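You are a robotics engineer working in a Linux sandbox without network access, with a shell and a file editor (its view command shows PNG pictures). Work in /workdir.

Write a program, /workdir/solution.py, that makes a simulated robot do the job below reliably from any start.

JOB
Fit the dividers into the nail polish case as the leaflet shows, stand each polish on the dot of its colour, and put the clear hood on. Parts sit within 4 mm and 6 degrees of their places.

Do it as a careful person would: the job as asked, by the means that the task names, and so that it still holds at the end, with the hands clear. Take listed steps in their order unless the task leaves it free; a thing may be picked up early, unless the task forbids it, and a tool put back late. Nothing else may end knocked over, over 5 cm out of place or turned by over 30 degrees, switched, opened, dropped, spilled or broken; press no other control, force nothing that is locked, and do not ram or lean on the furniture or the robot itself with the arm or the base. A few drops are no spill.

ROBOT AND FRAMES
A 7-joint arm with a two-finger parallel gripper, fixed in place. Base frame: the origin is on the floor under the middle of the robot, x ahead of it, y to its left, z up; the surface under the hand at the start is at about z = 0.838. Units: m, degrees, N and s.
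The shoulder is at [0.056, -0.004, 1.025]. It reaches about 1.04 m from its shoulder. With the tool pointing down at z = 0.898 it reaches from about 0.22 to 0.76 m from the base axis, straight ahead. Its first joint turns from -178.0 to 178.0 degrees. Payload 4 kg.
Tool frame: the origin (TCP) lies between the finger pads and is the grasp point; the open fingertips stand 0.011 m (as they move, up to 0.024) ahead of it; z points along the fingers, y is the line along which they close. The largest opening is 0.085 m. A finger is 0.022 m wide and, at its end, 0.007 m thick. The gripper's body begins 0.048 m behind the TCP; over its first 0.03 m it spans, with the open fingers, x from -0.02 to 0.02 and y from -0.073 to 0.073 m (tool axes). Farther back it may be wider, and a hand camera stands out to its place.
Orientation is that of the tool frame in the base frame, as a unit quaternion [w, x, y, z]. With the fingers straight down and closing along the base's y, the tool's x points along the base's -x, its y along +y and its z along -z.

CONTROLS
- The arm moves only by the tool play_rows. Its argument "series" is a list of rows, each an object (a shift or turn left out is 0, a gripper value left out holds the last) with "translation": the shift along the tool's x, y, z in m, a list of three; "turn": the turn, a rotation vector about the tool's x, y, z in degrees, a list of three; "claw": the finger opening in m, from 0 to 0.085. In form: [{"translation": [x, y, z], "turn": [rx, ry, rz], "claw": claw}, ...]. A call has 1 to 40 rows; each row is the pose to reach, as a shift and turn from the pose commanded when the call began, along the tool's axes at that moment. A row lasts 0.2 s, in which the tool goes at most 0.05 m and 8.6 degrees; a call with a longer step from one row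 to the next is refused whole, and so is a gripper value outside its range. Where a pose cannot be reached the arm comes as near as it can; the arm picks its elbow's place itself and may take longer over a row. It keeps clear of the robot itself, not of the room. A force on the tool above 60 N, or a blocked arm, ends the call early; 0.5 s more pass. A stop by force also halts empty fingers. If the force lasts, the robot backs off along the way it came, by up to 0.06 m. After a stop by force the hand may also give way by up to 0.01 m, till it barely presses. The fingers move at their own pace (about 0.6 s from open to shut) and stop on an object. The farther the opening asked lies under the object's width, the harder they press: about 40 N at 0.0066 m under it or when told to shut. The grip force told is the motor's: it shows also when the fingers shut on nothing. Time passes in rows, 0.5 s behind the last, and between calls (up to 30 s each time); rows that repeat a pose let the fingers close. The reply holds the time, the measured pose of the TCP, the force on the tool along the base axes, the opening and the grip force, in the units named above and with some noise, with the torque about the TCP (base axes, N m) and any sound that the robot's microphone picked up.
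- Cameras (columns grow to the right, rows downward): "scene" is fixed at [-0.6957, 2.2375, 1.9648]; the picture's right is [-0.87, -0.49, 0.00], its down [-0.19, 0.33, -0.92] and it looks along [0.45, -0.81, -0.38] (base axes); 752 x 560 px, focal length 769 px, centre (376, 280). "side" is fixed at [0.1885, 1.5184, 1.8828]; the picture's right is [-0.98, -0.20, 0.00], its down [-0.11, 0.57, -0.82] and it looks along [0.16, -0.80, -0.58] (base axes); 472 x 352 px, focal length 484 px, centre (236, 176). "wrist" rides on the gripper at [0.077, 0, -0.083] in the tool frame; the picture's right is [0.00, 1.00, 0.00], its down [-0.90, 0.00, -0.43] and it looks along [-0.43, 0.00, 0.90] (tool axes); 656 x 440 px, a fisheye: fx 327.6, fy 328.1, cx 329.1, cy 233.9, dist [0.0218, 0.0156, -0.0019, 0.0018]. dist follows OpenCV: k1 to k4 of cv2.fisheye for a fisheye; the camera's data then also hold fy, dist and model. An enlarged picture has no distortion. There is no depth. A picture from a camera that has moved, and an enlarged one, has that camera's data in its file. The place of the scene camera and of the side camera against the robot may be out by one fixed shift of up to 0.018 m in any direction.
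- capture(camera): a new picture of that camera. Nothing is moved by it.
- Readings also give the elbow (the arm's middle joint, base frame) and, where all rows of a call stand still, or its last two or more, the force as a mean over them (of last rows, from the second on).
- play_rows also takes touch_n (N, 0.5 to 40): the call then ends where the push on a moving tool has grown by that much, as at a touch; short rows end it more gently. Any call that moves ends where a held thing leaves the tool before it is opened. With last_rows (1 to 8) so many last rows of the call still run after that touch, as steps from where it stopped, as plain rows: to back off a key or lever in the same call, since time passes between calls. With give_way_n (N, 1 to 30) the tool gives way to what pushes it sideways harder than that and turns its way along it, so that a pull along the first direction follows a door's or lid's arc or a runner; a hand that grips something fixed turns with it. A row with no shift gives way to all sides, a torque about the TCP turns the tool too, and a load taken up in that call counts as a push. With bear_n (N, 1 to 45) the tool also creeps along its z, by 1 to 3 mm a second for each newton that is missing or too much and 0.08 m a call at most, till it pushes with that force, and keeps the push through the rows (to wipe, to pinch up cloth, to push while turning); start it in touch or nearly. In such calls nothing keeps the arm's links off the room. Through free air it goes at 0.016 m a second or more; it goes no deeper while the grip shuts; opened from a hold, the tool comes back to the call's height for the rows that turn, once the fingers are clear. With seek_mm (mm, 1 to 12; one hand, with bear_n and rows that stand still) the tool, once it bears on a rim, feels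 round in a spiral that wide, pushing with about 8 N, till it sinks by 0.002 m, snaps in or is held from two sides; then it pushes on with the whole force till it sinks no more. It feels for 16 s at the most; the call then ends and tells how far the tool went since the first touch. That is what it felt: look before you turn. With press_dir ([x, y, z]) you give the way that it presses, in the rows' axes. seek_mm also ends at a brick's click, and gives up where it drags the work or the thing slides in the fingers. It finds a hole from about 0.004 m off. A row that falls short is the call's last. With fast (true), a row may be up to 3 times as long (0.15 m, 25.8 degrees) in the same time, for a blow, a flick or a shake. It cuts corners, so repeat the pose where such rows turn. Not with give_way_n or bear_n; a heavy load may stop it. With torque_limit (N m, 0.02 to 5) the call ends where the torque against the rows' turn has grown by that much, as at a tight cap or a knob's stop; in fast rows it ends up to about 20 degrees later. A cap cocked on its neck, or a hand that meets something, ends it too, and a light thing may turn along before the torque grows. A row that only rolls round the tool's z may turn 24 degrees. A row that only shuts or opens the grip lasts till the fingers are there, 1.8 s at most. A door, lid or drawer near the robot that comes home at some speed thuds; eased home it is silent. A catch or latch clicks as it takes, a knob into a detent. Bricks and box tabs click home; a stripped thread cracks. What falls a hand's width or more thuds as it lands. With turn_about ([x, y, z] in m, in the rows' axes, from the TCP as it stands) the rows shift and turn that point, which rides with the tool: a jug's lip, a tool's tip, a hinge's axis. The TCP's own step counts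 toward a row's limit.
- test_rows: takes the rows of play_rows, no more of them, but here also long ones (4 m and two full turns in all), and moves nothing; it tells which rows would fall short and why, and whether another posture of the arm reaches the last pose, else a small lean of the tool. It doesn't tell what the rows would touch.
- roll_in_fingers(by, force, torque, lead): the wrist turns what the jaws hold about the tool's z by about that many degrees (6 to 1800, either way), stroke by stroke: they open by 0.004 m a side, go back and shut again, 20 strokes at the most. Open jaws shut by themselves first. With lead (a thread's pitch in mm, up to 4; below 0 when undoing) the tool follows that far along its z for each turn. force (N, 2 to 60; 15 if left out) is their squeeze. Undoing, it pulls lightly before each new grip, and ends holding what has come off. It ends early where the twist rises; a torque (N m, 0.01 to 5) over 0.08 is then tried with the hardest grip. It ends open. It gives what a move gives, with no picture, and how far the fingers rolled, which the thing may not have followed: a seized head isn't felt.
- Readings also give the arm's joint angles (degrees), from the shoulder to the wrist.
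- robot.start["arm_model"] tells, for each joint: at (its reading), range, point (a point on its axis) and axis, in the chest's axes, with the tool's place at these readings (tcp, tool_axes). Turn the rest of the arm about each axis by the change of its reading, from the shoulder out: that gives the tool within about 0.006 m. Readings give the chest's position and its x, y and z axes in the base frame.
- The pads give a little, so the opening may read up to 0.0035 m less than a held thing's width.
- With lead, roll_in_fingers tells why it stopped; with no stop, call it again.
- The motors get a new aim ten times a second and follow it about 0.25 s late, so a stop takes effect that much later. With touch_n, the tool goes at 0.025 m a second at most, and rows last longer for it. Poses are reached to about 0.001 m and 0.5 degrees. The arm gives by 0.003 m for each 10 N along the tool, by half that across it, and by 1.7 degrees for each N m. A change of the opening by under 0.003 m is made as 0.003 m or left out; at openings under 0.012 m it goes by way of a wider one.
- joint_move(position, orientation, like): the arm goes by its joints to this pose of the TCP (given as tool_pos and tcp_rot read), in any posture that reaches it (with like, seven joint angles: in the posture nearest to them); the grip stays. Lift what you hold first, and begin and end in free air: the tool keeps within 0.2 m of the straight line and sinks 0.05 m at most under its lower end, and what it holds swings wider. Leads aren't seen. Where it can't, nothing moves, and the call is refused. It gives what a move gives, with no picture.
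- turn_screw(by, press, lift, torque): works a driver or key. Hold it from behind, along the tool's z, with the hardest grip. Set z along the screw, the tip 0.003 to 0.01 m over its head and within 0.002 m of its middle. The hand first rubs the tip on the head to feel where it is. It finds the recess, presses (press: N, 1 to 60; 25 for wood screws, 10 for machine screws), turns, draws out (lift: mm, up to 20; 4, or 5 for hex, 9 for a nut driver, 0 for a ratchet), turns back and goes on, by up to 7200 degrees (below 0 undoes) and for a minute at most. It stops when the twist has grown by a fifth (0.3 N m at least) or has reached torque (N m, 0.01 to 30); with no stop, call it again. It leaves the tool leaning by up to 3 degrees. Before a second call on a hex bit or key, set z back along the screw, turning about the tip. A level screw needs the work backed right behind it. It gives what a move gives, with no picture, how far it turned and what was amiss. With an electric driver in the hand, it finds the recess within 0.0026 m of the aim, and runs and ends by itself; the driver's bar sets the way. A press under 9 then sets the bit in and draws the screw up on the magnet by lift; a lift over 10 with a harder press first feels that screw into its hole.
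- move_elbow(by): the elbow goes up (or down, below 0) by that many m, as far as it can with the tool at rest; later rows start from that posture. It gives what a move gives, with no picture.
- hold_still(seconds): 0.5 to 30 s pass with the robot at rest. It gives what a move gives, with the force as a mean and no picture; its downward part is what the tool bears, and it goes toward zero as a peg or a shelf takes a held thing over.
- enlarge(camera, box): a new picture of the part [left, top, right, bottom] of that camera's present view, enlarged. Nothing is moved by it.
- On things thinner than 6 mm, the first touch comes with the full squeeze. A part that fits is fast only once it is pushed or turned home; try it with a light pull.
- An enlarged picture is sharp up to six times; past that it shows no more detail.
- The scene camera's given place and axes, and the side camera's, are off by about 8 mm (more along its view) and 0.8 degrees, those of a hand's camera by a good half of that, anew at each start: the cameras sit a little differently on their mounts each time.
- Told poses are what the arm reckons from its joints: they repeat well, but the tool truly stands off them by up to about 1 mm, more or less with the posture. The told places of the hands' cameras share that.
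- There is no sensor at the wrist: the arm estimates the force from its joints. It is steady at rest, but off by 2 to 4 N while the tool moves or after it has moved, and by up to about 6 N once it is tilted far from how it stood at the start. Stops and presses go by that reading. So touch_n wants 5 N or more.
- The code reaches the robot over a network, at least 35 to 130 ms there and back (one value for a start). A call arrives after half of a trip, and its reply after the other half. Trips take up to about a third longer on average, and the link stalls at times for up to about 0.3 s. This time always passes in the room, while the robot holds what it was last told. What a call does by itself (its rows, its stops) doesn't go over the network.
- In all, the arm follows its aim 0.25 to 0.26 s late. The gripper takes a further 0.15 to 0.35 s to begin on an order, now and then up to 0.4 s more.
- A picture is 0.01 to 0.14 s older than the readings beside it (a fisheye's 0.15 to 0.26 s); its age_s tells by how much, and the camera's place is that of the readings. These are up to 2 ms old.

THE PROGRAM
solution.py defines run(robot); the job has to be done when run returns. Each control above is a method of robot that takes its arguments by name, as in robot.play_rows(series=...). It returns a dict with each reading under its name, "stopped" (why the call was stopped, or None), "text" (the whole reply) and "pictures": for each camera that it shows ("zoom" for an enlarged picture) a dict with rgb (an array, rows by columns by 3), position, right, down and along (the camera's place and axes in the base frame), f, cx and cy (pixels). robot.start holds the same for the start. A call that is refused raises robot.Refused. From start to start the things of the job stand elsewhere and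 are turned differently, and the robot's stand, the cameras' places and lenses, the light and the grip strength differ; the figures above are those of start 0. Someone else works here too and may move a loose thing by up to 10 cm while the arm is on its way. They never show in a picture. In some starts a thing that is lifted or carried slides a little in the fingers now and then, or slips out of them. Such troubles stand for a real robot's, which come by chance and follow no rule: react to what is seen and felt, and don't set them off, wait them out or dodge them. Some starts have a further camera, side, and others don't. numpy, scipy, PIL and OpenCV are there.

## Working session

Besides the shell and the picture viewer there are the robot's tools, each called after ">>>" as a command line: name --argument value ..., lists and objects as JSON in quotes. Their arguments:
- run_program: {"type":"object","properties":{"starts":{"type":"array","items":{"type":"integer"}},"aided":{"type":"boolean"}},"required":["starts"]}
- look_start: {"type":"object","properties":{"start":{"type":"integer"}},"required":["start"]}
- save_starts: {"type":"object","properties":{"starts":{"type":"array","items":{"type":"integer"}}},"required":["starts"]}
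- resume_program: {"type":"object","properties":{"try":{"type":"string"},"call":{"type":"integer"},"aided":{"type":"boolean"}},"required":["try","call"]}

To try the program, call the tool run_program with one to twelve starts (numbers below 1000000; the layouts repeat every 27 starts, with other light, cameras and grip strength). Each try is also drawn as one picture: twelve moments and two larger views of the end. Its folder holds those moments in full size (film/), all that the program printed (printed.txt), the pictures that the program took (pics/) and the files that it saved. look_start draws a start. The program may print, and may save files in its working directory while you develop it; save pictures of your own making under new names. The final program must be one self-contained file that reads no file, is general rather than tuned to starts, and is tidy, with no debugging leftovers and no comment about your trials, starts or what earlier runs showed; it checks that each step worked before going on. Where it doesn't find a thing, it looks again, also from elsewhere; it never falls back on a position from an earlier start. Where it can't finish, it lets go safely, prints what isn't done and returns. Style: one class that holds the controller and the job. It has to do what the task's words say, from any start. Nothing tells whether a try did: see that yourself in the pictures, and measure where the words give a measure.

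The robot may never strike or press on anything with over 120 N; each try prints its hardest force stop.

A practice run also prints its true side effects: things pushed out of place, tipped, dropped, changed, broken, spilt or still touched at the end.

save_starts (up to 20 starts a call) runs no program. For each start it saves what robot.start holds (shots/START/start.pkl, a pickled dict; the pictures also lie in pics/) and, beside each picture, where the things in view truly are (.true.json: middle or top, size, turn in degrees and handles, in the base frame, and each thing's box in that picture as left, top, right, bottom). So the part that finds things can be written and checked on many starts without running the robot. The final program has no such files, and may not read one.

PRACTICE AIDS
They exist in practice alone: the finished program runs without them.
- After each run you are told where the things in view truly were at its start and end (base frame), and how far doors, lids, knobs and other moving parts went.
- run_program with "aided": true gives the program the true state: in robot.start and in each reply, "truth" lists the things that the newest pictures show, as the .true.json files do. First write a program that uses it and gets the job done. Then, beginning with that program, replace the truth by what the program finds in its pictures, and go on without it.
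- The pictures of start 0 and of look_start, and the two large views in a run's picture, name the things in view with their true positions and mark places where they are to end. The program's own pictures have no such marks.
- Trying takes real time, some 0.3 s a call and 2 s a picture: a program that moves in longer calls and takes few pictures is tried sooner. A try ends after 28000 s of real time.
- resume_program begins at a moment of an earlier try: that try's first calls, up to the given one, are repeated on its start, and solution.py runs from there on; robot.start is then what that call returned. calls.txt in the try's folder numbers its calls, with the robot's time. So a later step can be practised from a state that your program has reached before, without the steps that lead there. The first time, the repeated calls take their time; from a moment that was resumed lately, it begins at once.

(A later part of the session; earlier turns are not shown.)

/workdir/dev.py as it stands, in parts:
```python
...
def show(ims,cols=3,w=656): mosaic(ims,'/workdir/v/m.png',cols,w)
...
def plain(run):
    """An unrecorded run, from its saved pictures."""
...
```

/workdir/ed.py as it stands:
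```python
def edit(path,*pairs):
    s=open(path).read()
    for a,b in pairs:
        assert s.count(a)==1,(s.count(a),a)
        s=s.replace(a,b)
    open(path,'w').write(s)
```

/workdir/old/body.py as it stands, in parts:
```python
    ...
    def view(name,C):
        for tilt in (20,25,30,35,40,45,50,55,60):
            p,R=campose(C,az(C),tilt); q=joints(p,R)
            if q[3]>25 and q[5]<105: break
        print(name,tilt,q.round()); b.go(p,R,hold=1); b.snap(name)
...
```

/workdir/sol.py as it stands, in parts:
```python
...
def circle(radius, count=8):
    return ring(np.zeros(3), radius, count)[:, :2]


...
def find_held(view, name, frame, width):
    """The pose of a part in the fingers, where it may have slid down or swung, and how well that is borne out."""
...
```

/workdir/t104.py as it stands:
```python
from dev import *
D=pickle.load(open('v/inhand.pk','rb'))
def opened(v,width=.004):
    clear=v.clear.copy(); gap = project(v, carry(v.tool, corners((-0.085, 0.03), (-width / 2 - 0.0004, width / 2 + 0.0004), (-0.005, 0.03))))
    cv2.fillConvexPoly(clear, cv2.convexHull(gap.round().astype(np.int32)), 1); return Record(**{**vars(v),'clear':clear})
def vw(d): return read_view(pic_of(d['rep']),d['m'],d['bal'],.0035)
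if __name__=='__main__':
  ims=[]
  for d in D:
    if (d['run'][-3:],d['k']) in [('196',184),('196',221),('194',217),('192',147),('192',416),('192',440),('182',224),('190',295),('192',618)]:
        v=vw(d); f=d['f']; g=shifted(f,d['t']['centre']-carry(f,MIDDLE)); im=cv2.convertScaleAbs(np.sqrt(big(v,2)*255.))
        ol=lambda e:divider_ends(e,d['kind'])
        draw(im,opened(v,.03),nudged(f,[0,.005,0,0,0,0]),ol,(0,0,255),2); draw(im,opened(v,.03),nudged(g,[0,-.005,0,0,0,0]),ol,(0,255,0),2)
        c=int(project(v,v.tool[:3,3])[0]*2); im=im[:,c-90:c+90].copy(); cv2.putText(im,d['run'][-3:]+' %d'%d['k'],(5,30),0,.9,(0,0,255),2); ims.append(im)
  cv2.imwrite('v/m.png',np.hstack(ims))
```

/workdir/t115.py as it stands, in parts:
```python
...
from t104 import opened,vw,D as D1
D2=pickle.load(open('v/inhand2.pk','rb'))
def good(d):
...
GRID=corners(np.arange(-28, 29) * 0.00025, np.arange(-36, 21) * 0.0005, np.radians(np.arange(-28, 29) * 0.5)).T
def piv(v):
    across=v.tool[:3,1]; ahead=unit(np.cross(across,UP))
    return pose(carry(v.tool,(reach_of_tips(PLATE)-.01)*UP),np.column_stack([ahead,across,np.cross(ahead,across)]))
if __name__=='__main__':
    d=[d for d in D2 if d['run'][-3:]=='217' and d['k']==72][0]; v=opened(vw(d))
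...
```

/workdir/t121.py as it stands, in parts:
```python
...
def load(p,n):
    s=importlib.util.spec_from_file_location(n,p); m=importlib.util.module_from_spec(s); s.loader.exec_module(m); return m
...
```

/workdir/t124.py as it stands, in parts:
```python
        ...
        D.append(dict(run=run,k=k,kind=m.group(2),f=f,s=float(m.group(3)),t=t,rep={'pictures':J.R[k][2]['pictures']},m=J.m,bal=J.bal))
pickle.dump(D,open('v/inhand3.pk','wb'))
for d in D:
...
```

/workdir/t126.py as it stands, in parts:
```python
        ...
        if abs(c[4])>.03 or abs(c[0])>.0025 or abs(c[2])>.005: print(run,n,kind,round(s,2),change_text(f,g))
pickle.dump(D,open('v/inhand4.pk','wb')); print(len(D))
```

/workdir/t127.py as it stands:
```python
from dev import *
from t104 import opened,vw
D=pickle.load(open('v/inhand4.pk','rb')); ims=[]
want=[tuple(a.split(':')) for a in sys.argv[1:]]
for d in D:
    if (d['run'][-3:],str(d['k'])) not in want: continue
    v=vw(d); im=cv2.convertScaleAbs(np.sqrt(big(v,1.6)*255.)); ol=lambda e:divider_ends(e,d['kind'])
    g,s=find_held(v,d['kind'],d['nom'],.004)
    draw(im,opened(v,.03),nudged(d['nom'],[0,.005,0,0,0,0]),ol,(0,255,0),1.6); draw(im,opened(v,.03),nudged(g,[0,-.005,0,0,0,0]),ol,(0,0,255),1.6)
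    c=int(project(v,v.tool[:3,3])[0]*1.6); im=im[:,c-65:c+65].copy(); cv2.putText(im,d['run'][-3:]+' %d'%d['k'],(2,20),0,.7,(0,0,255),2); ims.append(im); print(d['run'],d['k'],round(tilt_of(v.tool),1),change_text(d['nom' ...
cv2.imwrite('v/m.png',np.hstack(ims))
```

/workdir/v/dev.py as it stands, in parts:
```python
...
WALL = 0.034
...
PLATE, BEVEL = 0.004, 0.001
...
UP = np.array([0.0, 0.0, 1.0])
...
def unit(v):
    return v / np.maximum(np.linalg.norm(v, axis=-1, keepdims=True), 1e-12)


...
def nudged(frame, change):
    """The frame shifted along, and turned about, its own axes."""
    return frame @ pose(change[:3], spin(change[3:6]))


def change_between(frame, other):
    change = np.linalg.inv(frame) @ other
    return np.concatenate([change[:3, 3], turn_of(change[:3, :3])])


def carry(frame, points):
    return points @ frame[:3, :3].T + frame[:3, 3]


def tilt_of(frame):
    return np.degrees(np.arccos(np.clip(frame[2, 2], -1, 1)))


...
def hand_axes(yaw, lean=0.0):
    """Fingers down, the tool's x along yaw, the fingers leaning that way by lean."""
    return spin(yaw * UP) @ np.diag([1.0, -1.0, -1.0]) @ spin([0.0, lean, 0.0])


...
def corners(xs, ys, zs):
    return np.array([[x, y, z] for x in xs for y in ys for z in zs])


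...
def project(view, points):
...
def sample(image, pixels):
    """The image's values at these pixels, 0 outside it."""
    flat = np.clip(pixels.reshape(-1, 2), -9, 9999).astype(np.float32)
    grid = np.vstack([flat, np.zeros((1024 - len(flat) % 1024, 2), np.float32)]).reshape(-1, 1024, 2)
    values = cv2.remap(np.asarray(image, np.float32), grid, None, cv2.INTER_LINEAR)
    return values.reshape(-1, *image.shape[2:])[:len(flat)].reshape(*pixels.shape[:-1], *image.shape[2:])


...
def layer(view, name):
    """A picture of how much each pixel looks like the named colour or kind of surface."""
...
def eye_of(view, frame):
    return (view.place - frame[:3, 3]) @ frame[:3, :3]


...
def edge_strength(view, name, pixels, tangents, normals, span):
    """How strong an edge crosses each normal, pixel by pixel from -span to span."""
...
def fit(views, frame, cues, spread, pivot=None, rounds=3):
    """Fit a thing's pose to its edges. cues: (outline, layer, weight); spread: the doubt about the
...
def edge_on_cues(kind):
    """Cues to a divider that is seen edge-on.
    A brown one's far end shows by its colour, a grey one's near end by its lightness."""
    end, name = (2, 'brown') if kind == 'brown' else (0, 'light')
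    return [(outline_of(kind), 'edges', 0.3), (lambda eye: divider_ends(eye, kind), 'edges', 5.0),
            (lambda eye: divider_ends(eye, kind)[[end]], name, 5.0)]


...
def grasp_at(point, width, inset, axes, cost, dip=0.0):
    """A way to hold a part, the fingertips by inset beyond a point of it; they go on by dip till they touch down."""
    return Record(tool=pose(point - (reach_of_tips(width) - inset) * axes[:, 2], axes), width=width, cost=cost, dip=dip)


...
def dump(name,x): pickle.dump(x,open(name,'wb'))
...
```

View /workdir/v/m.png

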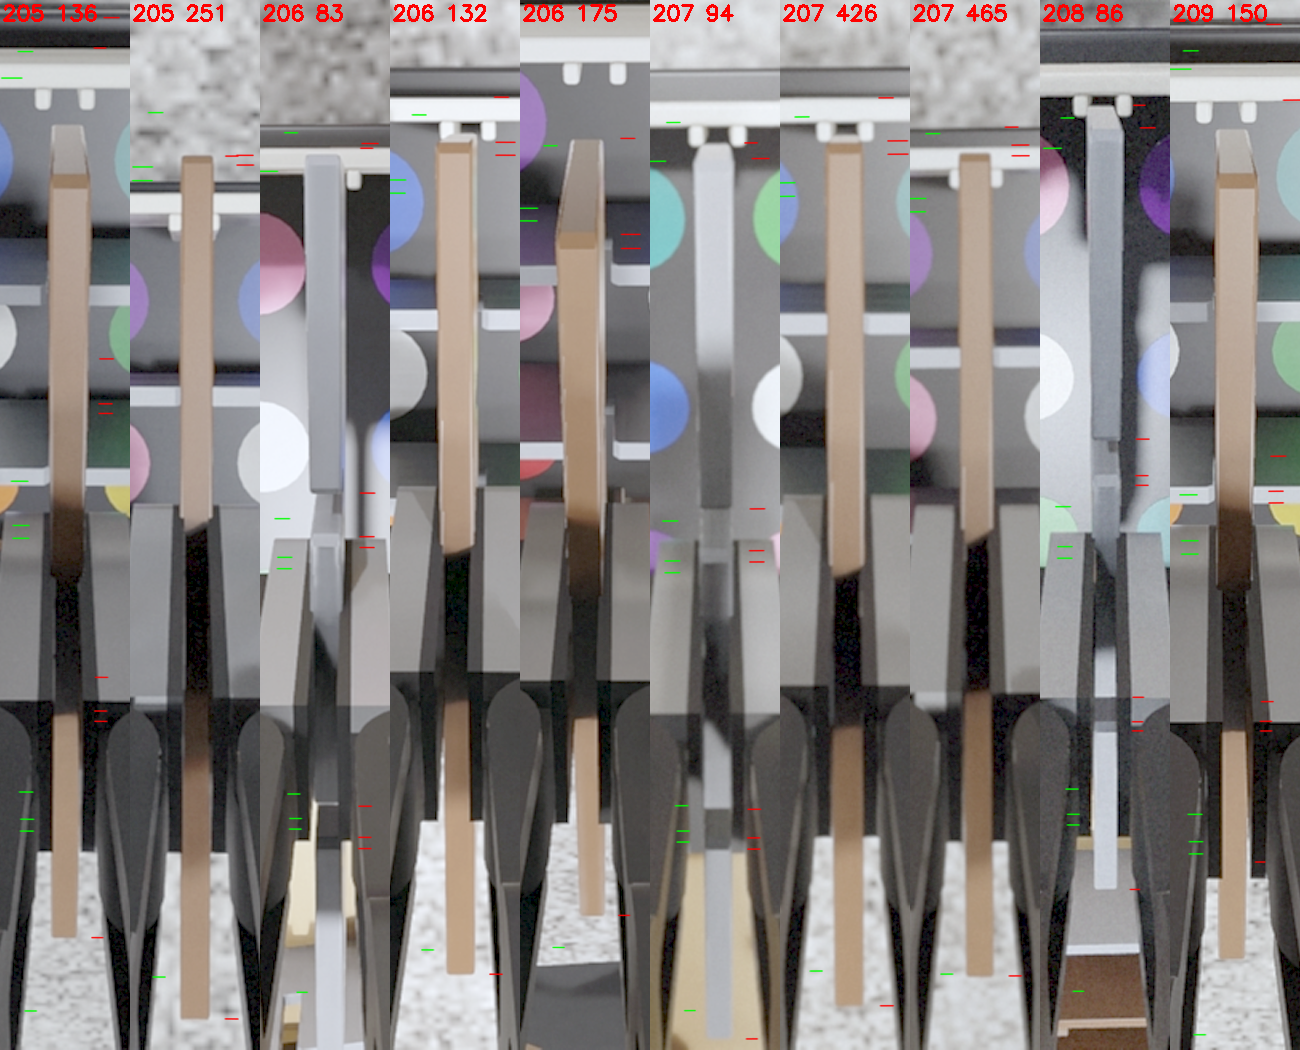

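```bash
cd /workdir && export OMP_NUM_THREADS=1 && grep -n "def grasp_at" -A12 src/e_plan.py && grep -n "def grasps_of" -A45 src/e_plan.py
```

```text
30:def grasp_at(point, width, inset, axes, cost, dip=0.0):
31-    """A way to hold a part, the fingertips by inset beyond a point of it; they go on by dip till they touch down."""
32-    return Record(tool=pose(point - (reach_of_tips(width) - inset) * axes[:, 2], axes), width=width, cost=cost, dip=dip)
33-
34-
35-def grasps_of(name, frame):
36-    """Ways to hold a part, with the tool's pose in the part's axes."""
37-    def leaning(lean, yaw=0):
38-        return hand_axes(np.radians(yaw), np.radians(lean))
39-
40-    if name == 'hood':
41-        return [grasp_at((KNOB_TOP - 0.009) * UP, 2 * KNOB, 0.010 - abs(lean) / 7000, leaning(lean, yaw), 0.0)
42-                for yaw in range(0, 180, 15) for lean in range(-40, 41, 10)]
35:def grasps_of(name, frame):
36-    """Ways to hold a part, with the tool's pose in the part's axes."""
37-    def leaning(lean, yaw=0):
38-        return hand_axes(np.radians(yaw), np.radians(lean))
39-
40-    if name == 'hood':
41-        return [grasp_at((KNOB_TOP - 0.009) * UP, 2 * KNOB, 0.010 - abs(lean) / 7000, leaning(lean, yaw), 0.0)
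42-                for yaw in range(0, 180, 15) for lean in range(-40, 41, 10)]
43-    if has_fallen(name, frame):
44-        by_faces = [grasp_at(np.array([x, 0, WALL]), PLATE, inset, leaning(lean), 40 * abs(x) - 60 * inset, 0.0015)
45-                    for x in (-0.04, 0.0, 0.04) for lean in range(-30, 31, 10) for inset in (0.018, 0.013, 0.008)]
46-        half, sideways = LENGTH[kind_of(name)] / 2, spin([np.pi / 2, 0, 0])
47-        by_edges = [grasp_at(MIDDLE + [x, 0, 0], WALL, -abs(lean) / 5300, sideways @ leaning(lean, yaw),
48-                             30 * abs(x) + abs(lean) / 5, 0.002) for lean in (0, -18, 18) for yaw in (0, 180)
49-                    for x in np.linspace(-1, 1, 7 if lean else 15) * (half - (0.012 if lean else 0.003))]
50-        return by_faces + by_edges
51-    if name not in DOTS:
52-        return [grasp_at((WALL - 0.008) * UP, PLATE, inset, leaning(lean), -60 * inset)
53-                for lean in range(-30, 31, 5) for inset in (0.014, 0.009, 0.004)]
54-    widest = 45 if tilt_of(frame) < 10 else 130
55-    grasps = [grasp_at(height * UP, width, inset, leaning(lean), cost - 60 * inset)
56-              for lean in range(-widest, widest + 1, 5)
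57-              for height, width, cost in ((0.058, 0.016, 0.0), (0.016, 0.0296, 0.3)) for inset in (0.010, 0.007, 0.004)]
58-    if tilt_of(frame) > 45:
59-        grasps += [grasp_at(0.007 * UP, 0.0296, 0.005, leaning(side * lean), 0.6)
60-                   for side in (-1, 1) for lean in range(115, 181, 5)]
61-        grasps += [grasp_at(TALL / 2 * UP, TALL, inset, spin([side * np.pi / 2, 0, 0]), 2.0 - 60 * inset)
62-                   for side in (-1, 1) for inset in (0.007, 0.004)]
63-    return grasps
64-
65-
66-def ease_of(room, things, name, frame, tools, rises, width):
67-    """How easily the open hand comes down its rise to each pose on a part: 1 is with comfort, 0 means touching."""
68-    balls = hand_balls(width + SPARE) + [0, 0, reach_of_tips(width) - reach_of_tips(width + SPARE), 0]
69-    others = {other: place for other, place in things.items() if other != name}
70-    ease = np.minimum(slack(tools) / 6, 3.0)
71-    for part in (0.0, 1.0, 0.5, 0.25, 0.75, 0.12):
72-        alive = ease > TIGHT
73-        if alive.any():
74-            raised = tools[alive]
75-            raised[:, :3, 3] += part * rises[alive]
76-            clears_part = room_at(None, {name: frame}, raised, balls) > (0.003 if width == TALL else 0.007)
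77-            ease[alive] = np.min([ease[alive], slack(raised) / 6, room_at(room, others, raised, balls) / 0.01,
78-                                  3.0 * clears_part], 0)
79-    return ease
80-
```

```bash
cd /workdir && export OMP_NUM_THREADS=1 && cat > t128.py <<'E'
from dev import *
from t104 import opened,vw,D as D1
from t115 import good,piv,GRID
D2=pickle.load(open('v/inhand2.pk','rb'))+pickle.load(open('v/inhand3.pk','rb'))
def opened2(v,x0=-.085):
    clear=v.clear.copy(); gap = project(v, carry(v.tool, corners((x0, 0.03), (-.0024,.0024), (-0.005, 0.03))))
    cv2.fillConvexPoly(clear, cv2.convexHull(gap.round().astype(np.int32)), 1)
    palm=project(v,carry(v.tool,np.array([.02,0,-.048])))
    clear[max(int(palm[1]),0):]=0
    return Record(**{**vars(v),'clear':clear})
def slid4(view, kind, frame, pivot, pen=.12, sat=.05, side=0., neutral=.4, wide=3.2, near=0, lat=0):
    sides, *ends = edge_on_cues(kind)
    frame, _ = fit([view], frame, [sides], [0.01, 0.3, 0.01, 0.2, 0.01, 0.3], pivot)
    x, z, swing = GRID
    merit = -pen * np.log1p((x / .0008) ** 2 + (z / 0.003) ** 2 + (swing / 0.02) ** 2)
    places, turns = carry(pivot, np.column_stack([x, 0 * x, z])), Rotation.from_rotvec(np.outer(swing, pivot[:3, 1]))
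    for outline, name, _ in ends:
        for point, tangent, out in outline(eye_of(view, frame)).reshape(-1, 3, 1, 3):
            pixel, ahead, outside = project(view, carry(frame, np.stack([point, point + tangent, point + 0.001 * out])))
            normal = unit(outside - pixel)
            lanes=pixel+np.array([[0],[-wide],[wide]])*(ahead-pixel)
            own,*beside = edge_strength(view, name, lanes, (ahead - pixel)*[[1],[.5],[.5]], np.tile(normal,(3,1)), 120)
            strength=np.maximum(own-side*ndimage.maximum_filter1d(beside,3).min(0),0) if side else own
            pixels = project(view, places + turns.apply(carry(frame, point[0]) - pivot[:3, 3]))
            borne = np.interp((pixels - pixel) @ normal[0], np.arange(-120, 121), strength / (strength + sat))
            merit += np.where(sample(view.clear, pixels) > 0.99, borne, neutral)
    k = np.argmax(merit)
    return nudged(pivot, [x[k], 0, z[k], 0, swing[k], 0]) @ np.linalg.inv(pivot) @ frame
def go(v,kind,f,**kw):
    p=piv(v); return fit([v],slid4(v,kind,f,p,**kw),edge_on_cues(kind),[0.4, 0.3, 1, 0.2, 0.5, 0.3],p)
if __name__=='__main__':
    D=pickle.load(open('v/inhand4.pk','rb'))
    for d in D:
        v=vw(d); c=int(project(v,v.tool[:3,3])[0])
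        d['kind']='brown' if layer(v,'tan')[130:260,c-4:c+4].mean()>.4 else 'grey'
        d['nom']=min((v.tool@np.linalg.inv(grasp_at((WALL-.008)*UP,PLATE,.014,hand_axes(0,np.radians(l)),0).tool) for l in (range(-30,31,5) if d['run'][-3:]!='229' else [0])),key=tilt_of)
        a,s=go(opened(v),d['kind'],d['nom']); b,s2=go(opened2(v),d['kind'],d['nom']); e,s3=go(opened2(v),d['kind'],d['nom'],side=.8)
        d['f']=e
        big_=lambda g:(lambda c:abs(c[4])>.03 or abs(c[0])>.0025 or abs(c[2])>.005)(change_between(d['nom'],g))
        if any(map(big_,(a,b,e))): print(d['run'][-3:],d['k'],d['kind'],round(180-tilt_of(v.tool)),*['|%5.1f %5.1f %5.1f  %.2f'%(*(change_between(d['nom'],g)[[0,2,4]]*[1e3,1e3,57.3]),s_) for g,s_ in ((a,s),(b,s2),(e,s3))])
    print(project(v,carry(v.tool,np.array([.02,0,-.048]))))
    pickle.dump(D,open('v/inhand4.pk','wb'))
E
python3 t128.py; python3 - <<'E'
import sys; sys.path.insert(0,'/workdir')
from dev import *
v=plain('039_start229').view(233,.004); print(project(v,carry(v.tool,np.array([[.02,0,-.048],[.03,0,-.06],[.0375,0,-.07],[-.085,0,-.005],[-.085,0,.03],[-.07,0,.003]]))))
E
```

```text
202 109 grey 0 | -0.6  -0.5  -0.2  0.88 |  5.6   4.6  -3.6  0.84 | -0.5  -0.3  -0.1  0.88
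202 133 brown 0 |  0.3  -4.7  -0.9  0.81 |  1.3   4.5   0.5  0.80 |  1.7   7.0   0.6  0.80
205 136 brown 0 | -0.1  -5.3  -0.4  0.88 | -0.1  -5.3  -0.4  0.88 | -0.1  -5.3  -0.4  0.88
205 144 brown 1 | -0.0  -5.2  -0.5  0.87 | -0.0  -5.2  -0.5  0.87 | -0.0  -5.2  -0.5  0.87
205 251 brown 20 |  2.8  -7.0  -7.1  0.88 |  2.8  -7.0  -7.1  0.88 |  3.6  -5.1  -8.9  0.88
205 258 brown 20 |  3.6  -5.3  -8.6  0.88 |  3.6  -5.3  -8.6  0.88 |  3.6  -5.3  -8.6  0.88
206 108 grey 10 |  2.8   2.5  -1.4  0.88 |  2.8   2.5  -1.4  0.88 |  2.8   2.5  -1.4  0.88
207 94 grey 5 | -1.0  -1.4  -0.2  0.84 |  4.7   3.5  -4.0  0.84 | -1.0  -1.4  -0.2  0.82
207 193 grey 5 |  0.9  -2.0  -4.3  0.83 |  1.0  -2.2  -4.6  0.82 |  1.0  -2.2  -4.6  0.82
207 197 grey 7 |  4.2   1.0  -6.1  0.80 |  4.1   1.1  -5.9  0.87 |  0.5  -2.7  -4.2  0.85
207 204 grey 7 |  0.7  -2.2  -4.0  0.84 |  0.8  -2.4  -4.5  0.84 |  0.8  -2.4  -4.5  0.84
207 212 grey 7 |  4.0   0.8  -6.1  0.77 |  4.0   0.9  -6.0  0.84 |  4.0   0.9  -6.0  0.84
207 219 grey 7 |  0.6  -2.4  -4.0  0.83 |  7.2   3.9  -8.1  0.77 |  0.7  -2.4  -4.1  0.82
207 227 grey 7 |  0.8  -2.2  -4.2  0.82 |  0.9  -2.3  -4.5  0.82 |  0.9  -2.3  -4.5  0.82
207 234 grey 7 |  0.9  -2.1  -4.2  0.84 |  5.1   2.1  -6.5  0.88 |  0.9  -2.3  -4.6  0.85
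207 242 grey 7 |  1.0  -2.0  -4.2  0.85 |  1.0  -2.2  -4.6  0.85 |  1.0  -2.2  -4.6  0.85
207 249 grey 7 |  0.9  -2.1  -4.0  0.85 |  0.9  -2.2  -4.4  0.84 |  0.9  -2.2  -4.4  0.84
207 256 grey 7 |  0.9  -2.1  -4.0  0.85 |  0.9  -2.2  -4.4  0.84 |  0.9  -2.2  -4.4  0.84
207 265 grey 7 |  0.6  -2.6  -4.1  0.80 |  0.5  -2.5  -4.0  0.80 |  0.5  -2.5  -4.0  0.80
207 336 grey 5 | -0.7  -1.1  -0.0  0.80 |  4.2   3.1  -3.5  0.80 | -0.7  -1.1  -0.2  0.78
207 465 brown 15 |  3.4 -10.0  -1.8  0.89 |  3.4 -10.0  -1.8  0.89 |  3.4 -10.0  -1.8  0.89
208 86 grey 0 |  0.2 -18.0  -0.2  0.87 |  0.2 -18.0  -0.2  0.87 |  0.2 -18.0  -0.2  0.87
208 90 grey 0 |  0.3 -17.9  -0.4  0.80 |  0.3 -17.9  -0.4  0.80 |  0.3 -17.9  -0.4  0.80
209 150 brown 0 | -0.5  -5.8  -0.0  0.86 | -0.5  -5.8  -0.0  0.86 | -0.5  -5.8  -0.0  0.86
228 187 brown 5 |  1.1   7.4  -0.5  0.87 |  0.3   1.5  -0.6  0.84 |  0.8   5.5  -0.5  0.85
228 191 brown 4 |  0.3   6.5   0.4  0.84 |  0.3   1.5  -0.6  0.82 |  0.3   1.5  -0.6  0.82
229 233 brown 0 | -1.9   6.1  13.0  0.71 | -1.1   4.0   0.4  0.86 | -1.0   3.5   0.0  0.87
229 302 brown 0 |  1.4   8.0  11.9  0.69 |  0.8  -1.1  -0.0  0.81 |  0.8  -1.1  -0.0  0.81
229 305 brown 10 |  1.4   8.8  10.4  0.81 |  1.2   0.8   0.0  0.86 |  1.2   0.8   0.0  0.86
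229 312 brown 10 |  1.6   9.0  10.0  0.72 |  1.7   2.8  -0.6  0.81 |  1.7   2.8  -0.6  0.81
229 319 brown 11 |  1.4   8.1  11.9  0.78 |  4.8  -7.0   2.5  0.77 |  4.8  -7.0   2.5  0.77
229 327 brown 11 |  3.6   8.8  13.5  0.80 |  6.4   6.7   3.9  0.80 |  6.4   6.7   3.9  0.80
229 334 brown 11 |  1.5   8.3  11.9  0.82 |  5.7   1.2   3.4  0.82 |  5.7   1.2   3.4  0.82
229 338 brown 14 | -0.0  -8.8  -1.9  0.89 | -0.0  -8.8  -1.9  0.89 | -0.0  -8.8  -1.9  0.89
229 402 brown 0 |  1.4   9.3  10.1  0.69 |  0.5  -1.6   0.0  0.81 |  0.5  -2.0   0.0  0.82
229 406 brown 10 |  1.3   8.8  10.1  0.80 |  0.8   0.9   0.4  0.85 |  0.8   0.9   0.4  0.85
229 413 brown 11 |  1.4   8.3  11.6  0.83 |  1.2  -0.1  -1.0  0.80 |  1.6   2.8  -0.6  0.78
229 420 brown 10 |  1.3   7.8  12.4  0.80 |  5.0  -5.6   2.5  0.67 |  4.8  -6.0   2.9  0.69
229 487 brown 0 | -0.6   7.1  11.3  0.67 | -0.4   0.6  -0.5  0.87 | -0.3   1.0  -0.5  0.86
231 134 brown 0 | -0.3  -6.4   0.0  0.79 | -0.3  -6.4   0.0  0.79 |  0.4  -5.6  -0.5  0.80
[325.18444891 598.63798791]
[[328.36889351 554.80069742]
 [332.46590159 606.74636846]
 [338.11403515 688.80870653]
 [320.10433582 673.39282509]
 [319.34280829 546.97758962]
 [320.25073329 604.42268858]]
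```

```bash
cd /workdir && export OMP_NUM_THREADS=1 && cat > t129.py <<'E'
from t128 import *
D=pickle.load(open('v/inhand4.pk','rb'))+D2+D1; seen=set(); ims=[]
for d in D:
    if d['run'] in seen or d['kind']!='grey': continue
    v=vw(d); p=project(v,carry(v.tool,np.array([[.0155,0,-.048],[.02,0,-.048],[.0,0,-.04]])))
    if p[0,1]>660: continue
    seen.add(d['run']); im=cv2.convertScaleAbs(np.sqrt(bgr(v)*255.))
    for q,c in zip(p,((0,0,255),(0,255,0),(255,0,0))): cv2.circle(im,tuple(q.round().astype(int)),2,c,-1)
    c=int(project(v,v.tool[:3,3])[0]); im=cv2.resize(im[-130:,c-65:c+65],None,fx=2,fy=2); cv2.putText(im,d['run'][-3:],(2,20),0,.7,(0,0,255),2); ims.append(im)
show(ims[:20],5,260)
E
python3 t129.py
```

```text
(no output)
```

View /workdir/v/m.png

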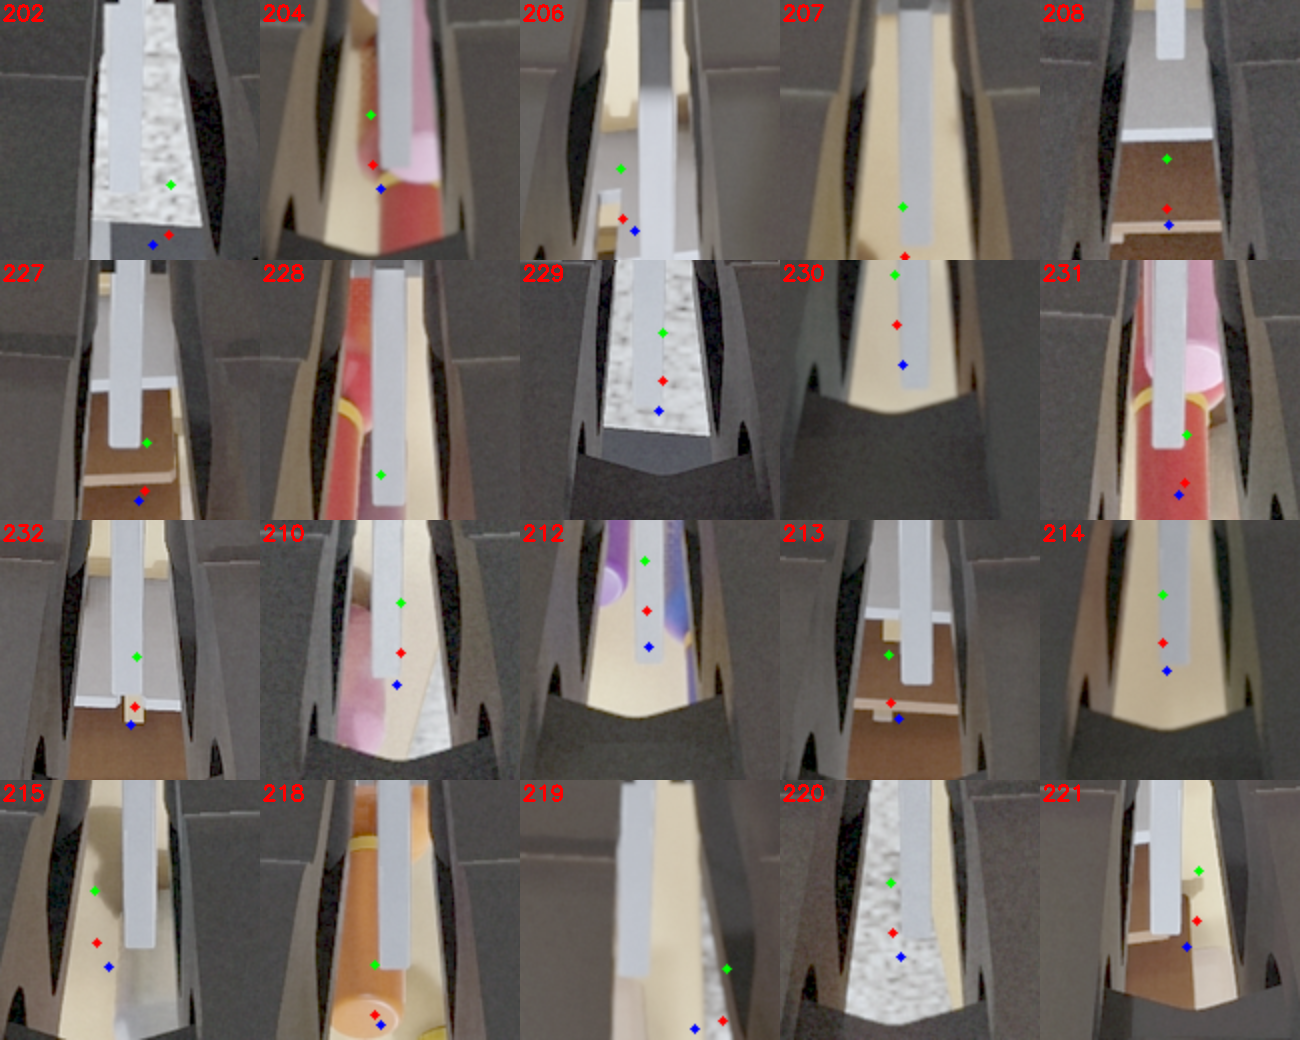

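```bash
cd /workdir && export OMP_NUM_THREADS=1 && cat > t130.py <<'E'
from t128 import *
D=pickle.load(open('v/inhand4.pk','rb'))+D2+D1; seen=set(); M=[]
rows={'204':255,'229':474-260,'230':412-260,'210':761-520,'212':717-520,'214':730-520,'220':1024-780,'221':1009-780}
for d in D:
    if d['run'] in seen or d['kind']!='grey': continue
    v=vw(d); p=project(v,carry(v.tool,np.array([[.0155,0,-.048]])))
    if p[0,1]>660: continue
    seen.add(d['run'])
    if d['run'][-3:] in rows: M.append((v,656-130+rows[d['run'][-3:]]/2))
for x in (0.0,.01,.02,.03,.0375,.045):
    r=least_squares(lambda z:[project(v,carry(v.tool,np.array([x,0,z[0]])))[1]-y for v,y in M],[-.05],x_scale=1e-3); print(x,r.x,r.fun.round(1))
E
python3 t130.py
```

```text
0.0 [-0.04450254] [ 0.8 -0.1  6.2 -5.5 -4.4  2.3 -0.2  1.1]
0.01 [-0.05023239] [ 3.7 -1.   2.  -5.4 -7.   2.7  2.2  2.3]
0.02 [-0.05595686] [  7.6  -2.3  -3.7  -5.4 -10.5   3.3   5.5   3.8]
0.03 [-0.06167247] [ 13.2  -4.3 -11.8  -5.5 -15.8   3.9  10.1   5.9]
0.0375 [-0.06594926] [ 19.2  -6.4 -20.7  -5.8 -21.9   4.4  15.    7.9]
0.045 [-0.07021081] [ 28.1  -9.7 -33.8  -6.5 -31.3   4.8  22.1  10.7]
```

```bash
cd /workdir && export OMP_NUM_THREADS=1 && python3 - <<'E'
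from ed import edit
edit('t128.py',("def opened2(v,x0=-.085):","def opened2(v,x0=-.072):"),("""    palm=project(v,carry(v.tool,np.array([.02,0,-.048])))
    clear[max(int(palm[1]),0):]=0
""",""))
E
cat >> t130.py <<'E'
print([round(project(v,carry(v.tool,np.array([-.072,0,-.005])))[1]-y) for v,y in M])
E
python3 t130.py | tail -1; python3 t128.py
```

```text
[-1, 10, 26, 1, 10, 8, -1, 4]
205 136 brown 0 | -0.1  -5.3  -0.4  0.88 | -0.1  -5.3  -0.4  0.88 | -0.1  -5.3  -0.4  0.88
205 144 brown 1 | -0.0  -5.2  -0.5  0.87 | -0.0  -5.2  -0.5  0.87 | -0.0  -5.2  -0.5  0.87
205 251 brown 20 |  2.8  -7.0  -7.1  0.88 |  2.8  -7.0  -7.1  0.88 |  3.6  -5.1  -8.9  0.88
205 258 brown 20 |  3.6  -5.3  -8.6  0.88 |  3.6  -5.3  -8.6  0.88 |  3.6  -5.3  -8.6  0.88
206 108 grey 10 |  2.8   2.5  -1.4  0.88 |  2.8   2.5  -1.4  0.89 |  2.8   2.5  -1.4  0.89
207 193 grey 5 |  0.9  -2.0  -4.3  0.83 |  0.9  -2.0  -4.3  0.83 |  0.9  -2.1  -4.1  0.83
207 197 grey 7 |  4.2   1.0  -6.1  0.80 |  4.2   1.0  -6.1  0.80 |  0.5  -2.4  -3.9  0.86
207 204 grey 7 |  0.7  -2.2  -4.0  0.84 |  0.7  -2.2  -4.0  0.84 |  0.7  -2.2  -4.0  0.84
207 212 grey 7 |  4.0   0.8  -6.1  0.77 |  4.0   0.8  -6.1  0.77 |  4.0   0.8  -6.1  0.77
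207 219 grey 7 |  0.6  -2.4  -4.0  0.83 |  0.7  -2.4  -4.0  0.83 |  0.7  -2.4  -4.0  0.83
207 227 grey 7 |  0.8  -2.2  -4.2  0.82 |  0.8  -2.2  -4.2  0.82 |  0.8  -2.2  -4.0  0.82
207 234 grey 7 |  0.9  -2.1  -4.2  0.84 |  0.9  -2.1  -4.2  0.84 |  0.9  -2.1  -4.2  0.84
207 242 grey 7 |  1.0  -2.0  -4.2  0.85 |  1.0  -2.0  -4.2  0.85 |  1.0  -2.0  -4.2  0.85
207 249 grey 7 |  0.9  -2.1  -4.0  0.85 |  0.8  -2.1  -4.0  0.85 |  0.9  -2.1  -4.0  0.85
207 256 grey 7 |  0.9  -2.1  -4.0  0.85 |  0.9  -2.1  -4.0  0.86 |  0.9  -2.1  -4.0  0.86
207 265 grey 7 |  0.6  -2.6  -4.1  0.80 |  0.6  -2.6  -4.1  0.80 |  0.6  -2.6  -4.1  0.80
207 465 brown 15 |  3.4 -10.0  -1.8  0.89 |  3.4 -10.0  -1.8  0.89 |  3.4 -10.0  -1.8  0.89
208 86 grey 0 |  0.2 -18.0  -0.2  0.87 |  0.2 -18.0  -0.2  0.87 |  0.2 -18.0  -0.2  0.87
208 90 grey 0 |  0.3 -17.9  -0.4  0.80 |  0.3 -17.9  -0.4  0.80 |  0.3 -17.9  -0.4  0.80
209 150 brown 0 | -0.5  -5.8  -0.0  0.86 | -0.5  -5.8  -0.0  0.86 | -0.5  -5.8  -0.0  0.86
228 187 brown 5 |  1.1   7.4  -0.5  0.87 |  1.1   7.4  -0.5  0.87 |  1.1   7.4  -0.5  0.87
228 191 brown 4 |  0.3   6.5   0.4  0.84 |  0.3   6.5   0.4  0.84 |  0.3   6.5   0.4  0.84
229 233 brown 0 | -1.9   6.1  13.0  0.71 | -2.0   5.7  13.0  0.71 | -1.9   6.0  13.4  0.76
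229 302 brown 0 |  1.4   8.0  11.9  0.69 |  1.4   8.0  11.9  0.69 |  1.4   8.0  11.9  0.69
229 305 brown 10 |  1.4   8.8  10.4  0.81 |  1.4   8.8  10.4  0.83 |  1.2   7.9  12.3  0.80
229 312 brown 10 |  1.6   9.0  10.0  0.72 |  1.6   9.0  10.0  0.72 |  1.5   8.6  11.9  0.78
229 319 brown 11 |  1.4   8.1  11.9  0.78 |  1.4   8.1  11.9  0.77 |  1.4   8.1  11.9  0.77
229 327 brown 11 |  3.6   8.8  13.5  0.80 |  3.6   8.8  13.5  0.80 |  1.5   7.9  12.5  0.76
229 334 brown 11 |  1.5   8.3  11.9  0.82 |  1.5   8.3  11.9  0.84 |  1.5   8.3  11.9  0.84
229 338 brown 14 | -0.0  -8.8  -1.9  0.89 | -0.0  -8.8  -1.9  0.89 | -0.0  -8.8  -1.9  0.89
229 402 brown 0 |  1.4   9.3  10.1  0.69 |  1.4   9.3  10.1  0.70 |  1.4   9.3  10.1  0.70
229 406 brown 10 |  1.3   8.8  10.1  0.80 |  1.3   8.8  10.1  0.79 |  1.3   8.4  11.6  0.81
229 413 brown 11 |  1.4   8.3  11.6  0.83 |  1.4   8.3  11.6  0.83 |  1.4   8.3  11.6  0.83
229 420 brown 10 |  1.3   7.8  12.4  0.80 |  1.3   7.8  12.4  0.80 |  1.2   7.8  12.3  0.84
229 487 brown 0 | -0.6   7.1  11.3  0.67 | -0.6   7.1  11.3  0.68 | -0.5   6.7  12.5  0.66
231 134 brown 0 | -0.3  -6.4   0.0  0.79 | -0.3  -6.4   0.0  0.79 |  0.4  -5.6  -0.5  0.80
[325.18444891 598.63798791]
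```

```bash
cd /workdir && export OMP_NUM_THREADS=1 && python3 - <<'E'
from ed import edit
edit('t128.py',("def opened2(v,x0=-.072):","def opened2(v,x0=-.085):"),("""    return Record(**{**vars(v),'clear':clear})""","""    clear[max(int(project(v,carry(v.tool,np.array([.002,0,-.0445])))[1]),0):]=0
    return Record(**{**vars(v),'clear':clear})"""))
edit('t127.py',("g,s=find_held(v,d['kind'],d['nom'],.004)","g=d['f']"))
E
python3 t128.py | grep -v "^207 2"; python3 t127.py 228:146 228:187 231:134 205:251 207:465 229:233 229:319 229:327 229:338 229:420 >/dev/null
```

```text
205 136 brown 0 | -0.1  -5.3  -0.4  0.88 | -0.1  -5.3  -0.4  0.88 | -0.1  -5.3  -0.4  0.88
205 144 brown 1 | -0.0  -5.2  -0.5  0.87 | -0.0  -5.2  -0.5  0.87 | -0.0  -5.2  -0.5  0.87
205 251 brown 20 |  2.8  -7.0  -7.1  0.88 |  2.8  -7.0  -7.1  0.88 |  3.6  -5.1  -8.9  0.88
205 258 brown 20 |  3.6  -5.3  -8.6  0.88 |  3.6  -5.3  -8.6  0.88 |  3.6  -5.3  -8.6  0.88
206 108 grey 10 |  2.8   2.5  -1.4  0.88 |  2.8   2.5  -1.4  0.88 |  2.8   2.5  -1.4  0.88
207 193 grey 5 |  0.9  -2.0  -4.3  0.83 |  0.9  -2.0  -4.3  0.83 |  0.9  -2.1  -4.1  0.83
207 197 grey 7 |  4.2   1.0  -6.1  0.80 |  4.2   1.0  -6.1  0.80 |  0.5  -2.4  -3.9  0.86
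207 465 brown 15 |  3.4 -10.0  -1.8  0.89 |  3.4 -10.0  -1.8  0.89 |  3.4 -10.0  -1.8  0.89
208 86 grey 0 |  0.2 -18.0  -0.2  0.87 |  0.2 -18.0  -0.2  0.87 |  0.2 -18.0  -0.2  0.87
208 90 grey 0 |  0.3 -17.9  -0.4  0.80 |  0.3 -17.9  -0.4  0.80 |  0.3 -17.9  -0.4  0.80
209 150 brown 0 | -0.5  -5.8  -0.0  0.86 | -0.5  -5.8  -0.0  0.86 | -0.5  -5.8  -0.0  0.86
228 187 brown 5 |  1.1   7.4  -0.5  0.87 |  1.1   7.4  -0.5  0.87 |  1.1   7.4  -0.5  0.87
228 191 brown 4 |  0.3   6.5   0.4  0.84 |  0.3   6.5   0.4  0.84 |  0.3   6.5   0.4  0.84
229 233 brown 0 | -1.9   6.1  13.0  0.71 | -1.7  -0.5  -0.5  0.80 | -1.6  -0.4  -0.6  0.80
229 302 brown 0 |  1.4   8.0  11.9  0.69 |  0.5  -5.1  -0.9  0.76 |  1.7  10.0  11.9  0.69
229 305 brown 10 |  1.4   8.8  10.4  0.81 |  0.3  -5.2  -0.9  0.80 |  0.3  -5.2  -0.9  0.80
229 312 brown 10 |  1.6   9.0  10.0  0.72 |  0.4  -5.5  -1.5  0.77 | -2.3 -13.2  11.6  0.77
229 319 brown 11 |  1.4   8.1  11.9  0.78 |  4.8  -7.0   2.5  0.77 |  4.8  -7.0   2.5  0.77
229 327 brown 11 |  3.6   8.8  13.5  0.80 |  3.1  -9.5   4.5  0.78 |  3.0  -9.8   5.0  0.75
229 334 brown 11 |  1.5   8.3  11.9  0.82 |  4.4  -8.1   3.4  0.78 |  4.5  -7.7   2.9  0.79
229 338 brown 14 | -0.0  -8.8  -1.9  0.89 | -0.0  -8.8  -1.9  0.89 | -0.0  -8.8  -1.9  0.89
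229 402 brown 0 |  1.4   9.3  10.1  0.69 | -0.3  -6.9  -0.5  0.78 |  1.4   9.3  10.1  0.69
229 406 brown 10 |  1.3   8.8  10.1  0.80 |  0.1  -6.4  -0.9  0.80 |  0.1  -6.4  -0.9  0.80
229 413 brown 11 |  1.4   8.3  11.6  0.83 |  4.1  -6.6   3.5  0.76 | -2.7 -14.7  12.0  0.76
229 420 brown 10 |  1.3   7.8  12.4  0.80 |  5.0  -5.6   2.5  0.67 |  4.8  -6.0   2.9  0.68
229 487 brown 0 | -0.6   7.1  11.3  0.67 | -0.5  -0.1  -0.5  0.80 | -0.5  -0.1  -0.5  0.80
231 134 brown 0 | -0.3  -6.4   0.0  0.79 | -0.3  -6.4   0.0  0.79 |  0.4  -5.6  -0.5  0.80
[325.18444891 598.63798791]
```

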